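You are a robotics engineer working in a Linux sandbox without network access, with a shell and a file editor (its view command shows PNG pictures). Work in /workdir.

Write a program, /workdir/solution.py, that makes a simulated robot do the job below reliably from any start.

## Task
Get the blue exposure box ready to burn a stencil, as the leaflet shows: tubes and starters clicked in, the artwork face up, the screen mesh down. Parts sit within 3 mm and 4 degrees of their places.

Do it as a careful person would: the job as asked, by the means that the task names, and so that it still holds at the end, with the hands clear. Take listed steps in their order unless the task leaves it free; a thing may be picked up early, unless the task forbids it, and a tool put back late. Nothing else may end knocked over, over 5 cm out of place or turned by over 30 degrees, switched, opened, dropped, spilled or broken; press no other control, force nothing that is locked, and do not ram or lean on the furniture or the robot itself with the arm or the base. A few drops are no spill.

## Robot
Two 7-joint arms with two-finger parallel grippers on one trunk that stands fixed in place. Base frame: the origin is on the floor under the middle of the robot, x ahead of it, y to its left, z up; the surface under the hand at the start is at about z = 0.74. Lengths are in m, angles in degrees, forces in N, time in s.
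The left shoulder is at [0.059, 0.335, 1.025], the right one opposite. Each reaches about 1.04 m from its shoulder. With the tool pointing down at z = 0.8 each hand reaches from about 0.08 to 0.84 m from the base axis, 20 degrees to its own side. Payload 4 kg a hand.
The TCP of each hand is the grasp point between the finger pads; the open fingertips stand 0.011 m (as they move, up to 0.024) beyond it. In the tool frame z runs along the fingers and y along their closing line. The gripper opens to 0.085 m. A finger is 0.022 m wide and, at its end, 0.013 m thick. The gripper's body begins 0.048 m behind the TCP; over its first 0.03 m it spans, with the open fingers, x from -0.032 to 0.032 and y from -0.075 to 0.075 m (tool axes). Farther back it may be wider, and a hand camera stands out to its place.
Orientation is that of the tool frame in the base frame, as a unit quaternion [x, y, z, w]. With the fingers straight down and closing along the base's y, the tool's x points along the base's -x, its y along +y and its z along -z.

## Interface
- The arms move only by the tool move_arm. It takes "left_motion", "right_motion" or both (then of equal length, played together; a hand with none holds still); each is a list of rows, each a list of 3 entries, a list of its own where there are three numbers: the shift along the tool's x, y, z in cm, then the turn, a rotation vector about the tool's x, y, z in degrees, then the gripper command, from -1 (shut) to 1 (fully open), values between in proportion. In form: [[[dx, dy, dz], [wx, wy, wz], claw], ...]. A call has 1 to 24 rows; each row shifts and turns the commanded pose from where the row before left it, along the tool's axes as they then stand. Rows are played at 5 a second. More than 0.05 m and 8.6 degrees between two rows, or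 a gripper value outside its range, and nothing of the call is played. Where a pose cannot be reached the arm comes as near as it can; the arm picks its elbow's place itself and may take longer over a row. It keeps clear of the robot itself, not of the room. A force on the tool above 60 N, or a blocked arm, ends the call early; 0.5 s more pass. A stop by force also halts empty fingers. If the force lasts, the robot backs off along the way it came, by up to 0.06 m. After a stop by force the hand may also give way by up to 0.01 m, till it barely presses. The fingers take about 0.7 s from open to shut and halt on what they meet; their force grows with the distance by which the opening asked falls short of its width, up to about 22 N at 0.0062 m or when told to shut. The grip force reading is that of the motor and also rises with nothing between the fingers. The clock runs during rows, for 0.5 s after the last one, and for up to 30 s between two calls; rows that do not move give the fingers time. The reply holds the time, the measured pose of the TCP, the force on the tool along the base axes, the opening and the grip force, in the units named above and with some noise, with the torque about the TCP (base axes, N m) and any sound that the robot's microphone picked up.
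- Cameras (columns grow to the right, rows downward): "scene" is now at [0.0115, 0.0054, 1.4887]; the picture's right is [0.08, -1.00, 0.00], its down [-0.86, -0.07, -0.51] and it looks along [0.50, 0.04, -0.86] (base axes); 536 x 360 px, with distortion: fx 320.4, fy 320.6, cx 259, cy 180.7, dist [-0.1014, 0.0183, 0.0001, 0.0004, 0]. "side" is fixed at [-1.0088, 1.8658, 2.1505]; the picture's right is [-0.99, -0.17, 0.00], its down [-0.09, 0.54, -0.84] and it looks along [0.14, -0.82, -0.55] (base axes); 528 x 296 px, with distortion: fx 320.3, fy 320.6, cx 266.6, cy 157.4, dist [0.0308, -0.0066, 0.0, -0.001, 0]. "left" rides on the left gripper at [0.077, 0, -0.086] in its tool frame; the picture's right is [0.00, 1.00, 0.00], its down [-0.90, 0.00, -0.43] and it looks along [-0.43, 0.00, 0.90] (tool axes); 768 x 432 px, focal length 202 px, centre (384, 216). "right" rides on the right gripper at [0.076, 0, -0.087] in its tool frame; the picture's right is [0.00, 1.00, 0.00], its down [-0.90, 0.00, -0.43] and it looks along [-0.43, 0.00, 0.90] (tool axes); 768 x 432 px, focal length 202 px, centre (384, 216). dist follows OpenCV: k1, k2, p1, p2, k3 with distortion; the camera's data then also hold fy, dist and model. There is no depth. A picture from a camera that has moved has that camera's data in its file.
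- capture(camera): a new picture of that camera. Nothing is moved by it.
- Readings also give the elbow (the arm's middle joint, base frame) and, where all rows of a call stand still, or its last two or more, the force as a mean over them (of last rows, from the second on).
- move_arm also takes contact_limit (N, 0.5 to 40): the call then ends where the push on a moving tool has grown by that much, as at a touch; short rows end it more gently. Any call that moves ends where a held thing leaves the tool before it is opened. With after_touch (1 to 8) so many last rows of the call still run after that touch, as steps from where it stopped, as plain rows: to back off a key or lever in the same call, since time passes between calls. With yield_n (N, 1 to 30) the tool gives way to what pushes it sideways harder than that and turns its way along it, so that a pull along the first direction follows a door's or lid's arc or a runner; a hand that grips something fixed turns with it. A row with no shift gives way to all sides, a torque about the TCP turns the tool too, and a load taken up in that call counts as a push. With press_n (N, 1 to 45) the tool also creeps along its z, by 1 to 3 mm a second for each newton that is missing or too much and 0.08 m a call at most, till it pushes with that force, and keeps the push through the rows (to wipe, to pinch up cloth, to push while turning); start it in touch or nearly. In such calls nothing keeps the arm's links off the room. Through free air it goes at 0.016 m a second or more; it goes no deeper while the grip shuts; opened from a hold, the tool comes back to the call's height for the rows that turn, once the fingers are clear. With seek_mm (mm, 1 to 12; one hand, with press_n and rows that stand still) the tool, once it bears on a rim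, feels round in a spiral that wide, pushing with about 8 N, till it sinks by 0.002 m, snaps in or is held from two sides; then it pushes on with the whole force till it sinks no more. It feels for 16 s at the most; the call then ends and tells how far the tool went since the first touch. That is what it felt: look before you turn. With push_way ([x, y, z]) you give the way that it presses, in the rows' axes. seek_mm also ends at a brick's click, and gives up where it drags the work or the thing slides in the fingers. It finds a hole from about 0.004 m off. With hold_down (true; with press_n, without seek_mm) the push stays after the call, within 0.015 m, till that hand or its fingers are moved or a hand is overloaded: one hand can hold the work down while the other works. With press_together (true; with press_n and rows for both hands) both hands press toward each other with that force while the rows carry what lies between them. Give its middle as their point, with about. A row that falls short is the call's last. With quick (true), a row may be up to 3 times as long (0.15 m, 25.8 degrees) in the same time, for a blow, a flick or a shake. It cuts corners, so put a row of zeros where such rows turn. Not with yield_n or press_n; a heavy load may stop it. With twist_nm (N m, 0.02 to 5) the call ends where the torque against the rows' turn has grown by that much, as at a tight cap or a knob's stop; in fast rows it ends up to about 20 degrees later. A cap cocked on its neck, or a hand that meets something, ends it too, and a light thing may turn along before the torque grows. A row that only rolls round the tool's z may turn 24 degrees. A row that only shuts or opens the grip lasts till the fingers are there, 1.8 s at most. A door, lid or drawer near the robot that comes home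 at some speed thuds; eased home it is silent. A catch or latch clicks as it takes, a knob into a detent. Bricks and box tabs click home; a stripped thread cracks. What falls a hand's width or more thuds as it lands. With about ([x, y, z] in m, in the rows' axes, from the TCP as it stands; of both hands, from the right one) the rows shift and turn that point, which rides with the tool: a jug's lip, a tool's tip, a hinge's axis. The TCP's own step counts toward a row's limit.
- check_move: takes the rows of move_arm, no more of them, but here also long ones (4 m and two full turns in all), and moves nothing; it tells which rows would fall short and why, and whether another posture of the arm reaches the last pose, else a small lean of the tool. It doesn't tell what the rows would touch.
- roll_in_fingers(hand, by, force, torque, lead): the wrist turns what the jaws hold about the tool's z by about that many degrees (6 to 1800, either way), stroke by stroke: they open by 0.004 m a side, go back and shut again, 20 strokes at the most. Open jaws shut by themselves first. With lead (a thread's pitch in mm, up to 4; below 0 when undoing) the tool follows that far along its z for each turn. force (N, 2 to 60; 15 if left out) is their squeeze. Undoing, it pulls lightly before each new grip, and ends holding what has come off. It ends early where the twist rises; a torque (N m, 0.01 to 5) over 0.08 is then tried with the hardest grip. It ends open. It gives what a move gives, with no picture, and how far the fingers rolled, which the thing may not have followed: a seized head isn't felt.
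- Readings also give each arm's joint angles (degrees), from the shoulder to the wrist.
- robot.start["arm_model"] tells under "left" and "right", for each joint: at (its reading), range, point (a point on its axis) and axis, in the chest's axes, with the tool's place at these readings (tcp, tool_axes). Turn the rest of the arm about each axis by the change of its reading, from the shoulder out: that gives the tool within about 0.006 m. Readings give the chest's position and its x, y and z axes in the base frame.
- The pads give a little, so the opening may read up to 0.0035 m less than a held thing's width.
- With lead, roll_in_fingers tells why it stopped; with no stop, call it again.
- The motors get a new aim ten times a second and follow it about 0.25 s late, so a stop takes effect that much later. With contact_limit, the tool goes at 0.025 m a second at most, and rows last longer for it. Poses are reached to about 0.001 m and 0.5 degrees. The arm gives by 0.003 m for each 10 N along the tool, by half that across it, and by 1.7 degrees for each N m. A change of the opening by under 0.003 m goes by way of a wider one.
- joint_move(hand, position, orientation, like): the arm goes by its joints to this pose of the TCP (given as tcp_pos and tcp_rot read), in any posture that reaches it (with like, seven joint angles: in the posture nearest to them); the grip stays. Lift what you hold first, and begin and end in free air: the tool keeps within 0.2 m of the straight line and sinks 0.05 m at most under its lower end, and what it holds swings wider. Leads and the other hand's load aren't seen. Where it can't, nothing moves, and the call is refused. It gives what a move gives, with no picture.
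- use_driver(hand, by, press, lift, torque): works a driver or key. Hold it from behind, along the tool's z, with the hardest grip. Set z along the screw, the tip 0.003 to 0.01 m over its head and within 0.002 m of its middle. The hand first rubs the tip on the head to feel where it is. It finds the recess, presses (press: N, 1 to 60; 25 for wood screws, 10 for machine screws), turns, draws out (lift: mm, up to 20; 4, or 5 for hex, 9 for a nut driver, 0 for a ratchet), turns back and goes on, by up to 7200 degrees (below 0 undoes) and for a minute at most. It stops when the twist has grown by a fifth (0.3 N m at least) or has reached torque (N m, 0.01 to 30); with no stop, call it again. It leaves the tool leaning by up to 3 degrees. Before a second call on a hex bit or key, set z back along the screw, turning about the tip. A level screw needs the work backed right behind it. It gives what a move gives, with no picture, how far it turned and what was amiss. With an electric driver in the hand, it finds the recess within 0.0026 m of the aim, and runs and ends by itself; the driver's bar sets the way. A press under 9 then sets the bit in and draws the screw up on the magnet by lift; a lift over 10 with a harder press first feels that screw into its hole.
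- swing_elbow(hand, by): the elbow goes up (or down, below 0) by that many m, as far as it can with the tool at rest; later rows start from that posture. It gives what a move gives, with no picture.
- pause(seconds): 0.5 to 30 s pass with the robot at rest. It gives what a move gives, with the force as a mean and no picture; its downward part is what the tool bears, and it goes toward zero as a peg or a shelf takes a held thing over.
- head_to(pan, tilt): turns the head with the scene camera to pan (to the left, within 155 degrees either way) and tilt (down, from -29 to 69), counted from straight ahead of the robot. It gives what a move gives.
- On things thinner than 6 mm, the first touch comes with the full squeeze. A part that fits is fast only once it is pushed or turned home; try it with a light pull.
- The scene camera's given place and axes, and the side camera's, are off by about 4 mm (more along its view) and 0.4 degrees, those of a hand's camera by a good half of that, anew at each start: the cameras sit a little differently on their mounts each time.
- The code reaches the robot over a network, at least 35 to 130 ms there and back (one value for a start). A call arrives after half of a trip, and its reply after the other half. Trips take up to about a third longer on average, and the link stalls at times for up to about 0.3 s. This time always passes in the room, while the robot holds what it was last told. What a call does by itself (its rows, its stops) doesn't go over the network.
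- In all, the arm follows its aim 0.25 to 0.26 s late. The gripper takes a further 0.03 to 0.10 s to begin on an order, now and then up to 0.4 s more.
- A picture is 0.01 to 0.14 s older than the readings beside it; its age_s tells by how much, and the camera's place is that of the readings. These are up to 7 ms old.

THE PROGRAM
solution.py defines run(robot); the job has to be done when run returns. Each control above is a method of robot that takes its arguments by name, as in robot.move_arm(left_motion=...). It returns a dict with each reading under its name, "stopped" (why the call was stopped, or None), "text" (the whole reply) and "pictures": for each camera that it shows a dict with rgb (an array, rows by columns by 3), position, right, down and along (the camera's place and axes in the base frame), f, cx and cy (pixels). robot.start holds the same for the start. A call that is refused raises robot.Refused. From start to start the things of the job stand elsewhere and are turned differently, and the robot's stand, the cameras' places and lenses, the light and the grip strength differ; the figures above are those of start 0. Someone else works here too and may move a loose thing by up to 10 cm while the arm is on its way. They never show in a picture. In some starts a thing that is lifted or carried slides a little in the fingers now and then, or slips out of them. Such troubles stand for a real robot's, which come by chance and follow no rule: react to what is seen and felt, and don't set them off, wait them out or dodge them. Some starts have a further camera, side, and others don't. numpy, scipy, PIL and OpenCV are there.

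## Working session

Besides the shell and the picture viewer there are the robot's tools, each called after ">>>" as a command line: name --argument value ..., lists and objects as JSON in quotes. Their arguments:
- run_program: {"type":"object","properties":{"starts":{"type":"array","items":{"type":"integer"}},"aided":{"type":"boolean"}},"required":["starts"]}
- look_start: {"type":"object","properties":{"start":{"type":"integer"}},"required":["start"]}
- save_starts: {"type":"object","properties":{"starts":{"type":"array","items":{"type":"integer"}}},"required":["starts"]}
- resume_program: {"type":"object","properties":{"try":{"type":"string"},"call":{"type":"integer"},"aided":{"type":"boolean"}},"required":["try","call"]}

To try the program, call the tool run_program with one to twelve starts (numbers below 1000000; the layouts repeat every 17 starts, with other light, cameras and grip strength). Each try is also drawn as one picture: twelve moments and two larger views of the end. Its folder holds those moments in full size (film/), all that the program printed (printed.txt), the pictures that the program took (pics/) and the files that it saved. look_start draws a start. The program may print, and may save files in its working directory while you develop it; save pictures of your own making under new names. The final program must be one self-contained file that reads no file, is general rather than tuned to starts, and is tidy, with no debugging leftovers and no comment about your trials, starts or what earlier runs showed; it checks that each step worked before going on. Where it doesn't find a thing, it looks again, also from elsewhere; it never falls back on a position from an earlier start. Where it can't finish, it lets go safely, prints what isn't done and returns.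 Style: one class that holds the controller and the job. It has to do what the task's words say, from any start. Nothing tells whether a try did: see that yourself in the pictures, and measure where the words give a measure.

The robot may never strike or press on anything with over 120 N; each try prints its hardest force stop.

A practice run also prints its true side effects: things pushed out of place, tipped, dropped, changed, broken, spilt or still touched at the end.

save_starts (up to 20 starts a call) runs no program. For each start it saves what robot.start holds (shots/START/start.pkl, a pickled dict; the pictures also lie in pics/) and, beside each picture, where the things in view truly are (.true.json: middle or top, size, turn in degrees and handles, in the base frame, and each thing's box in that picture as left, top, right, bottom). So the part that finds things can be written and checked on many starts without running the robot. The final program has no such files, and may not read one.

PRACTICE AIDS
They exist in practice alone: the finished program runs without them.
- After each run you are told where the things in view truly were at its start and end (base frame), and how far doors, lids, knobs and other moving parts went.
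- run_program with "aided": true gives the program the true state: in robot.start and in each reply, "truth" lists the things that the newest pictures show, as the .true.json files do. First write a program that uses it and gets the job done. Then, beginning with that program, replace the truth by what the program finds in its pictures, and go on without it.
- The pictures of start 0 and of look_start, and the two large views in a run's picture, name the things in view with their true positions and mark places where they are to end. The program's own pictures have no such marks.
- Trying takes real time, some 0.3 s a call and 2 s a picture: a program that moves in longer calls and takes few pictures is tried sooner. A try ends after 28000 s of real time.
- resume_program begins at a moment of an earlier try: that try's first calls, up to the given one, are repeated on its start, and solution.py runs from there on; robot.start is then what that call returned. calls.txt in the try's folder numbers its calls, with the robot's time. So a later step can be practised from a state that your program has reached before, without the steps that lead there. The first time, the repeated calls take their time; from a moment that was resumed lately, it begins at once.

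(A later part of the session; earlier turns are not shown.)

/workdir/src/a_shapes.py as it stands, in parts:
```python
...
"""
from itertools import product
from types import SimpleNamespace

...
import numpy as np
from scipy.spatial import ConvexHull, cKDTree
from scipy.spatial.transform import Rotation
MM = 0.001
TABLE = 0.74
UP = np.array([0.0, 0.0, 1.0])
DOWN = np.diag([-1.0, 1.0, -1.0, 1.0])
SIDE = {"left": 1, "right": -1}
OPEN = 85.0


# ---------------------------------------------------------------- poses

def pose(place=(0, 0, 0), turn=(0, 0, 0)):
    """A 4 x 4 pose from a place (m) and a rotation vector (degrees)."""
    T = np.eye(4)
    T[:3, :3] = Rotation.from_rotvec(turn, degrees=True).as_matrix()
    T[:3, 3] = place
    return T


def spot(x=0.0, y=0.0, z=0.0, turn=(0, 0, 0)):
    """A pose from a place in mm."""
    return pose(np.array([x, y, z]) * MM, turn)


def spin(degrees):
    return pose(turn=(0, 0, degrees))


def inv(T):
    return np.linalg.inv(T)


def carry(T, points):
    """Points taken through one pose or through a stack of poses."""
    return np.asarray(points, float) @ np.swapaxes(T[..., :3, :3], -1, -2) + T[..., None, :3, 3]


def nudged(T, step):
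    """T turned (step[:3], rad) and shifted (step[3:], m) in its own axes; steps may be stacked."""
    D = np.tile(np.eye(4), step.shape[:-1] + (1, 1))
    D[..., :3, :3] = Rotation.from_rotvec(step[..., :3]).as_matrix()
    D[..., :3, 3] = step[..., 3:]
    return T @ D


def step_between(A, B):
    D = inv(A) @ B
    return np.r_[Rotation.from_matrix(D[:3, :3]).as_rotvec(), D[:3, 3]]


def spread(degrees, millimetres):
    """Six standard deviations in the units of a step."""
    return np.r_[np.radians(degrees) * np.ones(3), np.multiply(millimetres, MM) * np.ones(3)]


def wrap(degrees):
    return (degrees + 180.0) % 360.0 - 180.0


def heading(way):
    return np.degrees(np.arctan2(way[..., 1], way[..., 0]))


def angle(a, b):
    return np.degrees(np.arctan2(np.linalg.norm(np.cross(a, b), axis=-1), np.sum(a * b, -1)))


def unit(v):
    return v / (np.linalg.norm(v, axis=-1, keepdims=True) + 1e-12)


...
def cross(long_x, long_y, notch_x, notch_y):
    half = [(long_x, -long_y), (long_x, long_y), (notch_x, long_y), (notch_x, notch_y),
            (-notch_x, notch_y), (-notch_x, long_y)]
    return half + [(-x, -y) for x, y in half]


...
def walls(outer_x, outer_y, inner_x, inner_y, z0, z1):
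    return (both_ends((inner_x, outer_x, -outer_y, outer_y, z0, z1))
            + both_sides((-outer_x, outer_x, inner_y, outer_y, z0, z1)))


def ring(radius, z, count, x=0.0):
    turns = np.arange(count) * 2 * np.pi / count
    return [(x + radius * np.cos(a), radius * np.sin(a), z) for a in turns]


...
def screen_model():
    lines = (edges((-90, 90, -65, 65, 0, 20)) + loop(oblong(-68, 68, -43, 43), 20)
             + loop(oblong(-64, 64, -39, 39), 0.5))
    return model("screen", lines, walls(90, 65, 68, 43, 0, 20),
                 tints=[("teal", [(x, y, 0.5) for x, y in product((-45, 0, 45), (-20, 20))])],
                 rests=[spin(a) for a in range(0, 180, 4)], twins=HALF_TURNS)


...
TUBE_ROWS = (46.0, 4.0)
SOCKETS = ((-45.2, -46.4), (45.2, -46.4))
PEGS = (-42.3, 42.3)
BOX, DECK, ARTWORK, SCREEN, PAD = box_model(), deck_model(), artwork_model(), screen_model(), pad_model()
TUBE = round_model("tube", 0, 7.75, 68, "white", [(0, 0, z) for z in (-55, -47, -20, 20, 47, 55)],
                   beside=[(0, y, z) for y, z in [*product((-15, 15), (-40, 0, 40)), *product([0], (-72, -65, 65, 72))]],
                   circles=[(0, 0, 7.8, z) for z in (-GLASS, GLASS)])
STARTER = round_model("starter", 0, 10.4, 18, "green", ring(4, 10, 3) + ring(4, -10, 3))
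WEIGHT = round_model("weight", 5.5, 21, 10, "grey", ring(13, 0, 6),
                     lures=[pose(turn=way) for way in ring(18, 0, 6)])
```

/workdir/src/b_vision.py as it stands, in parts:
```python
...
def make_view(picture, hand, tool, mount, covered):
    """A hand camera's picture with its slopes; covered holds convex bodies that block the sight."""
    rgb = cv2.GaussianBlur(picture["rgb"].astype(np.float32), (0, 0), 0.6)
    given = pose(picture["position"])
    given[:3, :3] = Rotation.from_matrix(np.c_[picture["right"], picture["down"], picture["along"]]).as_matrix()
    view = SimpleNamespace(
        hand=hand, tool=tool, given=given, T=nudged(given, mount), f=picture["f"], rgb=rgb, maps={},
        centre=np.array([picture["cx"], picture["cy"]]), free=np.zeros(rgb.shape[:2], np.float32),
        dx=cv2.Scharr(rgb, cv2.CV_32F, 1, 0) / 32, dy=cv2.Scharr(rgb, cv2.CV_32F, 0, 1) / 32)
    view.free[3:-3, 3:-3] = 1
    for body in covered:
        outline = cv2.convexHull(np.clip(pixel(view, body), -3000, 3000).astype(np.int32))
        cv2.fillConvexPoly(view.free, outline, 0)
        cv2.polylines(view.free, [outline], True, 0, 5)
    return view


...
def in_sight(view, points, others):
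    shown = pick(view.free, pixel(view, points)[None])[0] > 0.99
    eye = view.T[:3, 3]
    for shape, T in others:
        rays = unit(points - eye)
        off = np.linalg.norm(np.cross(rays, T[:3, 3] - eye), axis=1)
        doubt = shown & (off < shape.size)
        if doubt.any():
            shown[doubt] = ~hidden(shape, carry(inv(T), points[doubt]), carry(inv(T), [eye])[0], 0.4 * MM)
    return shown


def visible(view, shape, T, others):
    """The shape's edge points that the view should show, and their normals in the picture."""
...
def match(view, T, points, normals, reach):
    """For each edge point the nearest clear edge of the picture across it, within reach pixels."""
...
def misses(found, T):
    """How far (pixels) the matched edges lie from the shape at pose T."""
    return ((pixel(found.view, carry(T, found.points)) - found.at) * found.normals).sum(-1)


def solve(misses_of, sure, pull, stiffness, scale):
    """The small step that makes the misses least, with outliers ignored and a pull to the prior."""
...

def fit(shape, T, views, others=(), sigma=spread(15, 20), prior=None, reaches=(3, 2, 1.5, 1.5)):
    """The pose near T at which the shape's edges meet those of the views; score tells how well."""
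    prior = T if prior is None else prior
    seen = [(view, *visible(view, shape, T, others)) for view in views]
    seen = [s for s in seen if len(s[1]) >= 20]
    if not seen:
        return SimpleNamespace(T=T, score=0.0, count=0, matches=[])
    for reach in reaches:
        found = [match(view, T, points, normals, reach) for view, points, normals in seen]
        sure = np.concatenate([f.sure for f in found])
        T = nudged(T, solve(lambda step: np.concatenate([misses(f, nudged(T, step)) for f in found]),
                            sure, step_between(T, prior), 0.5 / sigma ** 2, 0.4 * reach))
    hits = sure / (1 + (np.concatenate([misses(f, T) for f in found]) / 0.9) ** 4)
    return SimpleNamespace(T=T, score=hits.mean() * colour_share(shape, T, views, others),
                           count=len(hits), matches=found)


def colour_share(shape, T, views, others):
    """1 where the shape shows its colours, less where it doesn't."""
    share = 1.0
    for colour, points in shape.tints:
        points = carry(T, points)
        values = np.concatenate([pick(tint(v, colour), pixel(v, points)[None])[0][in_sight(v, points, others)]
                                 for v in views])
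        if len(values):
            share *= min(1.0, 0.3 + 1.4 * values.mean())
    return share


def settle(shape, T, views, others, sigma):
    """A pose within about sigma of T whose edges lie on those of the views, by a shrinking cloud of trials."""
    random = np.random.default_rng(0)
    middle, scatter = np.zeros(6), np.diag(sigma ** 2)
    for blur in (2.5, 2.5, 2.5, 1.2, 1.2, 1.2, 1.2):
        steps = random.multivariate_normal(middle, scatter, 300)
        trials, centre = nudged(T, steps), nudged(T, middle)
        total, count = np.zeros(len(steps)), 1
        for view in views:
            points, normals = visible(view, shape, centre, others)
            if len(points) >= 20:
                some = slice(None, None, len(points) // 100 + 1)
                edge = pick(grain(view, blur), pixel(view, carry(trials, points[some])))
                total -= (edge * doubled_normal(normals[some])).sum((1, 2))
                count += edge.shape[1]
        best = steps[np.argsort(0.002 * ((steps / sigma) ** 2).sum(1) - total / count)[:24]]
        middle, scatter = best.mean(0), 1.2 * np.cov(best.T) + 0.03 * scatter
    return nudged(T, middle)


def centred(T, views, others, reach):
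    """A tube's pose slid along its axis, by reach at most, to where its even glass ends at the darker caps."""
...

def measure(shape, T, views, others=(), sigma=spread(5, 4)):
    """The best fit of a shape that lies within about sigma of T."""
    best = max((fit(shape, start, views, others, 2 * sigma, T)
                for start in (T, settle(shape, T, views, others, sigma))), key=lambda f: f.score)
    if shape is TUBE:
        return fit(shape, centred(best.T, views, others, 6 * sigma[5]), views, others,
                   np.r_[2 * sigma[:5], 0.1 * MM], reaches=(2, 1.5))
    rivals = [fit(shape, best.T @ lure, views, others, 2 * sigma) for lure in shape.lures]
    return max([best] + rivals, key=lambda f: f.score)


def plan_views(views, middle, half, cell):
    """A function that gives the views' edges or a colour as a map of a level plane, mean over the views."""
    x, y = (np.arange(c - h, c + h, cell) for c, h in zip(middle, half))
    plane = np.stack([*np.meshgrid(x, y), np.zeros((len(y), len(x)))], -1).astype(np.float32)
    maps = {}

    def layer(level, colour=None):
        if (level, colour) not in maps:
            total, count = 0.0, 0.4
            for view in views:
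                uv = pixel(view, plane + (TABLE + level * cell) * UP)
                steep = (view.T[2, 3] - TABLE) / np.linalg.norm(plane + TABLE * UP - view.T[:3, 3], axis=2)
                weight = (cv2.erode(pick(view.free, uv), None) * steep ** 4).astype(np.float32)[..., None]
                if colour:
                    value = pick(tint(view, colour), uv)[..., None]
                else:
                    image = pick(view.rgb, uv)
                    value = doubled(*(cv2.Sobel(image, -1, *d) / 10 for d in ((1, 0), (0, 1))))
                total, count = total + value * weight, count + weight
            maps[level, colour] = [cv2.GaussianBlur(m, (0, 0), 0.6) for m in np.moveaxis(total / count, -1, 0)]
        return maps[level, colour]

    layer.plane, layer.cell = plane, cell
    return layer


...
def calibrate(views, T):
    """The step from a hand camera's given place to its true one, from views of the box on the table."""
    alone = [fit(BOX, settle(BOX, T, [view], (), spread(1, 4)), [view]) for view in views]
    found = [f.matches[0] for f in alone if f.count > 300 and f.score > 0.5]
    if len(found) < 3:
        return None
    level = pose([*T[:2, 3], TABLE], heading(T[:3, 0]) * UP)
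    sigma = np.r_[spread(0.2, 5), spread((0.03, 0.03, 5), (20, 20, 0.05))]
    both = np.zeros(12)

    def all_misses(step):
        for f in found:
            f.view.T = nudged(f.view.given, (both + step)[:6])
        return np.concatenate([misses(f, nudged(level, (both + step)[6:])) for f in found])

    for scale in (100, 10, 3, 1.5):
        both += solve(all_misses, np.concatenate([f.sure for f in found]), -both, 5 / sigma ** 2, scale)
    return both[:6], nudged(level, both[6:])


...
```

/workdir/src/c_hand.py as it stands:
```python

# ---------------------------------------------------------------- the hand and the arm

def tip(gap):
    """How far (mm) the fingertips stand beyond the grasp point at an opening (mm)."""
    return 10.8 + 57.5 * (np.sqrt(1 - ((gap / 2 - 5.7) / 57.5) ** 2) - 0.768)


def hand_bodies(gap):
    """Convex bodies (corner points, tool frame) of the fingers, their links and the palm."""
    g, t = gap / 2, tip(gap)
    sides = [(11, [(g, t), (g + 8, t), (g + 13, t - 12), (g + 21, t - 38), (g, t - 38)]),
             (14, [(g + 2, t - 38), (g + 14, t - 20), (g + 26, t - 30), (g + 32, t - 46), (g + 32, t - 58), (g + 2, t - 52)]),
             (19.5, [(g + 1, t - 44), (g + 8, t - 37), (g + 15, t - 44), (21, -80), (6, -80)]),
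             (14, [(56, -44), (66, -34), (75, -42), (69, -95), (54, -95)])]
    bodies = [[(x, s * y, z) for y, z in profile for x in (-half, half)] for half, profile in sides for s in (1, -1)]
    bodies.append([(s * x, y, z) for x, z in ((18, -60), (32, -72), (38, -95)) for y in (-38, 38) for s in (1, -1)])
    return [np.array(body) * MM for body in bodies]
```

```bash
cd /workdir && python - <<'E'
p='src/a_shapes.py'; s=open(p).read()
s=s.replace("from itertools import product\n","from copy import copy\nfrom functools import lru_cache\nfrom itertools import combinations, product\n")
s=s.replace('''def nudged(T, step):
    """T turned (step[:3], rad) and shifted (step[3:], m) in its own axes; steps may be stacked."""''','''def raised(T, height):
    return pose(UP * height) @ T


def nudged(T, step):
    """T turned (step[:3], rad) and shifted (step[3:], m) in its own axes; steps may be stacked."""''')
s=s.replace('lines, walls(90, 65, 68, 43, 0, 20),','lines, walls(90, 65, 68, 43, 0, 20) + [(-68, 68, -43, 43, 0, 0.45)],')
s=s.replace("from scipy.spatial import ConvexHull, cKDTree","from scipy.spatial import ConvexHull")
open(p,'w').write(s)
p='src/b_vision.py'; s=open(p).read()
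s=s.replace("rgb=rgb, maps={},","rgb=rgb, maps={}, load=[],")
s=s.replace("    for shape, T in others:\n        rays","    for shape, T in [*others, *view.load]:\n        rays")
old=s[s.index('def fit('):s.index('def colour_share')]
new='''def fit(shape, T, views, others=(), sigma=spread(15, 20), prior=None, pivot=np.eye(4), reaches=(3, 2, 1.5, 1.5)):
    """The pose near T at which the shape's edges meet those of the views; score tells how well.

    sigma tells how far it may be from the prior, in the axes of the pivot (a pose in the shape's frame).
    """
    prior = T if prior is None else prior
    seen = [(view, *visible(view, shape, T, others)) for view in views]
    seen = [s for s in seen if len(s[1]) >= 20]
    if not seen:
        return SimpleNamespace(T=T, score=0.0, count=0, matches=[])
    back = inv(pivot)
    for reach in reaches:
        found = [match(view, T, points, normals, reach) for view, points, normals in seen]
        sure = np.concatenate([f.sure for f in found])
        step = solve(lambda step: np.concatenate([misses(f, nudged(T @ pivot, step) @ back) for f in found]),
                     sure, step_between(T @ pivot, prior @ pivot), 0.5 / sigma ** 2, 0.4 * reach)
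        T = nudged(T @ pivot, step) @ back
    hits = sure / (1 + (np.concatenate([misses(f, T) for f in found]) / 0.9) ** 4)
    return SimpleNamespace(T=T, score=hits.mean() * colour_share(shape, T, views, others),
                           count=len(hits), matches=found)


'''
s=s.replace(old,new)
s=s.replace("def settle(shape, T, views, others, sigma):","def settle(shape, T, views, others, sigma, pivot=np.eye(4)):")
s=s.replace("trials, centre = nudged(T, steps), nudged(T, middle)","trials, centre = (nudged(T @ pivot, step) @ inv(pivot) for step in (steps, middle))")
s=s.replace("    return nudged(T, middle)\n","    return nudged(T @ pivot, middle) @ inv(pivot)\n")
old=s[s.index('def measure('):s.index('def plan_views')]
new='''def measure(shape, T, views, others=(), sigma=spread(5, 4), pivot=np.eye(4)):
    """The best fit of a shape that lies within about sigma of T."""
    best = max((fit(shape, start, views, others, 2 * sigma, T, pivot)
                for start in (T, settle(shape, T, views, others, sigma, pivot))), key=lambda f: f.score)
    if shape is TUBE:
        along = np.r_[np.zeros(3), np.abs(pivot[2, :3])] > 0.7
        return fit(shape, centred(best.T, views, others, 6 * sigma[along].max()), views, others,
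                   np.where(along, 0.1 * MM, 2 * sigma), pivot=pivot, reaches=(2, 1.5))
    rivals = [fit(shape, best.T @ lure, views, others, 2 * sigma, T, pivot) for lure in shape.lures]
    return max([best] + rivals, key=lambda f: f.score)


'''
s=s.replace(old,new)
s=s.replace('''    return both[:6], nudged(level, both[6:])
''','''    return both[:6] if np.median(np.abs(all_misses(0))) < 0.5 else None
''')
open(p,'w').write(s)
E
cat >> src/c_hand.py <<'E'


def skin(corners, step):
    """Points on the edges and across the faces of a convex body."""
    pairs = {pair for face in ConvexHull(corners).simplices for pair in combinations(sorted(face), 2)}
    return np.vstack([np.linspace(a, b, int(np.linalg.norm(b - a) / step) + 2) for a, b in corners[sorted(pairs), :]])


@lru_cache
def hand_points(gap):
    """Points on the whole hand, with its camera and wrist (tool frame)."""
    camera = np.array(list(product((30, 100), (-24, 24), (-125, -64)))) * MM
    wrist = np.array([point for z in (-95, -170, -260) for point in ring(48, z, 8)]) * MM
    points = np.vstack([skin(body, 7 * MM) for body in hand_bodies(gap)] + [skin(camera, 20 * MM), wrist])
    return points[np.unique(np.round(points / (4 * MM)), axis=0, return_index=True)[1]]


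def upright(place, yaw, lean=(0, 0)):
    """The tool pointing down at a place, turned about the vertical and then leant."""
    return pose(place, yaw * UP) @ pose(turn=(*lean, 0)) @ DOWN


def yaw_and_lean(T):
    quaternion = Rotation.from_matrix((T @ DOWN)[:3, :3]).as_quat()
    yaw = np.degrees(2 * np.arctan2(quaternion[2], quaternion[3]))
    return yaw, np.degrees(step_between(spin(yaw), T @ DOWN)[:2])


def shoulder(hand):
    return np.array([0.059, 0.335 * SIDE[hand], 1.025])


def easy_yaw(hand, place):
    """The tool's yaw at a place with the last joint in the middle of its range."""
    return heading(place - shoulder(hand)) + 180


def roll(hand, T):
    return wrap(yaw_and_lean(T)[0] - easy_yaw(hand, T[:3, 3]))


def stretch(hand, T):
    """The distance from the shoulder to the wrist."""
    return np.linalg.norm(T[:3, 3] - WRIST * T[:3, 2] - shoulder(hand))


def within_reach(hand, T):
    """T leant about the grasp point as far as the arm needs to get there."""
    axis = unit(np.cross(T[:3, 3] - shoulder(hand), UP))
    for degrees in range(45):
        leant = pose(T[:3, 3], axis * degrees) @ pose(-T[:3, 3]) @ T
        if stretch(hand, leant) < LONGEST - 5 * MM:
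            break
    return leant


def strain(hand, T):
    """The cost of a tool pose for the arm; infinite where it can't be taken."""
    far, near = stretch(hand, raised(T, 0.03)), stretch(hand, T)
    turn, tilt, across = abs(roll(hand, T)), angle(T[:3, 2], -UP), -SIDE[hand] * T[1, 3]
    if far > LONGEST or near < SHORTEST or turn > 160 or tilt > 62 or across > 0.22:
        return np.inf
    excess = np.array([(far - LONGEST + 0.035) / 0.02, (SHORTEST + 0.06 - near) / 0.03,
                       (turn - 100) / 30, tilt / 20, across / 0.1])
    return (np.maximum(excess, 0) ** 2).sum()


def leg(start, goal, length=0.035, degrees=8.0):
    """Poses in small steps on the straight way from start to goal."""
    step = step_between(start, goal)
    count = int(max(np.linalg.norm(step[3:]) / length, np.degrees(np.linalg.norm(step[:3])) / degrees)) + 1
    return list(nudged(start, np.outer(np.arange(1, count + 1) / count, step)))


# ---------------------------------------------------------------- heights of what stands on the table

def cells(points):
    """Row and column of points in a height map."""
    index = ((points[..., :2] - MAP_CORNER) / MAP_CELL).astype(int)
    return tuple(np.moveaxis(np.clip(index, 0, np.array(MAP_SIZE) - 1), -1, 0))


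def widened(heights, margin):
    size = 2 * round(margin / MAP_CELL) + 1
    return cv2.dilate(heights, cv2.getStructuringElement(cv2.MORPH_ELLIPSE, (size, size)))


def heights_of(things):
    """A height map in which each thing fills its outline up to its top."""
    heights = np.zeros(MAP_SIZE, np.float32)
    for points in sorted((carry(T, shape.points) for shape, T in things), key=lambda p: p[:, 2].max()):
        cv2.fillConvexPoly(heights, cv2.convexHull(np.int32(cells(points)[::-1]).T), float(points[:, 2].max()))
    return heights


def clutter(cloud, things):
    """A height map of what a cloud of points shows besides the known things, the table and the robot."""
    cloud = cloud[(cloud[:, 2] > TABLE + 0.028) & (cloud[:, 2] < TABLE + 0.27) & (cloud[:, 0] > 0.24)]
    _, which, counts = np.unique(np.round(cloud / 0.01), axis=0, return_inverse=True, return_counts=True)
    known = widened(heights_of(things), 0.02)[cells(cloud)]
    cloud = cloud[(counts[which.ravel()] >= 8) & (cloud[:, 2] > known + 0.02)]
    heights = np.zeros(MAP_SIZE, np.float32)
    np.maximum.at(heights, cells(cloud), cloud[:, 2])
    return heights


# ---------------------------------------------------------------- grips and seats (mm)

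def grips(width, opening, release, spots, pitches, yaws=(0, 180), frame=np.eye(4)):
    """Ways to hold a part, each with the tool's pose in the part's frame, the fingers' gaps and a cost.

    spots: (x, y, z, how far the fingertips reach below that point, cost).
    """
    ways = []
    for (x, y, z, low, cost), yaw, pitch in product(spots, yaws, pitches):
        bite = (low - 11 * abs(np.sin(np.radians(pitch)))) / np.cos(np.radians(pitch))
        T = frame @ spot(x, y, z, yaw * UP) @ DOWN @ spot(turn=(0, pitch, 0)) @ spot(z=bite - tip(width))
        ways.append(SimpleNamespace(T=T, width=width, opening=opening, release=release,
                                    cost=cost + (pitch / 20) ** 2))
    return ways


def seat(shape, base, T, entry, clicks=False):
    """A part's place on its base; entry is the height over it at which the part meets its guides."""
    return SimpleNamespace(shape=shape, base=base, T=T, entry=entry * MM, clicks=clicks)


PITCHES = (0, -12, 12, -24, 24)
STEEP_PITCHES = (0, -15, 15, -30, 30, -45, 45)
GRIPS = {
    "tube": grips(15.5, 36, 26, [(x, 0, 0, 6, (x / 18) ** 2) for x in (0, -12, 12, -24, 24, -34, 34)],
                  PITCHES, [0], pose(turn=(0, -90, 0))),
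    "starter": grips(21, 42, 31, [(0, 0, 4, 8, 0), (0, 0, 10, 7, 1)], STEEP_PITCHES, [0]),
    "deck": grips(39, 58, 50, [(0, y, 9.5, 7.5, 0) for y in (-65.5, 65.5)], PITCHES),
    "artwork": grips(56, 74, 63, [(0, 0, 3, 9, 0), (0, 0, 3, 2.3, 8)], (0, -10, 10, -20, 20)),
    "screen": grips(22, 42, 32, [(x, y, 10, 6, (x / 15) ** 2) for x, y in product((0, -15, 15), (-54, 54))], PITCHES),
    "pad": grips(17.2, 40, 30, [(0, 0, 40, 10, 0)], PITCHES, range(0, 360, 20)),
    "weight": grips(42, 62, 52, [(0, 0, 0, 7, 0), (0, 0, 4, 6, 2)], STEEP_PITCHES, [0]),
}
SEATS = [*(seat(TUBE, BOX, spot(0, y, 34, (0, 90, 0)), 18, clicks=True) for y in TUBE_ROWS),
         *(seat(STARTER, BOX, spot(x, y, 34), 7, clicks=True) for x, y in SOCKETS),
         seat(DECK, BOX, spot(z=55), 7), seat(ARTWORK, DECK, spot(z=6.8), 6.5), seat(SCREEN, DECK, spot(z=13), 18),
         seat(PAD, SCREEN, spot(z=2), 18), *(seat(WEIGHT, PAD, spot(x, 0, 32), 25) for x in PEGS)]
E
python - <<'E'
p='/workdir/src/a_shapes.py'; s=open(p).read()
s=s.replace("OPEN = 85.0\n","OPEN = 85.0\nWRIST, SHORTEST, LONGEST = 0.3095, 0.27, 0.725\nMAP_CORNER, MAP_CELL, MAP_SIZE = (0.0, -0.9), 0.005, (240, 360)\n")
open(p,'w').write(s)
E
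```

```text
(no output)
```

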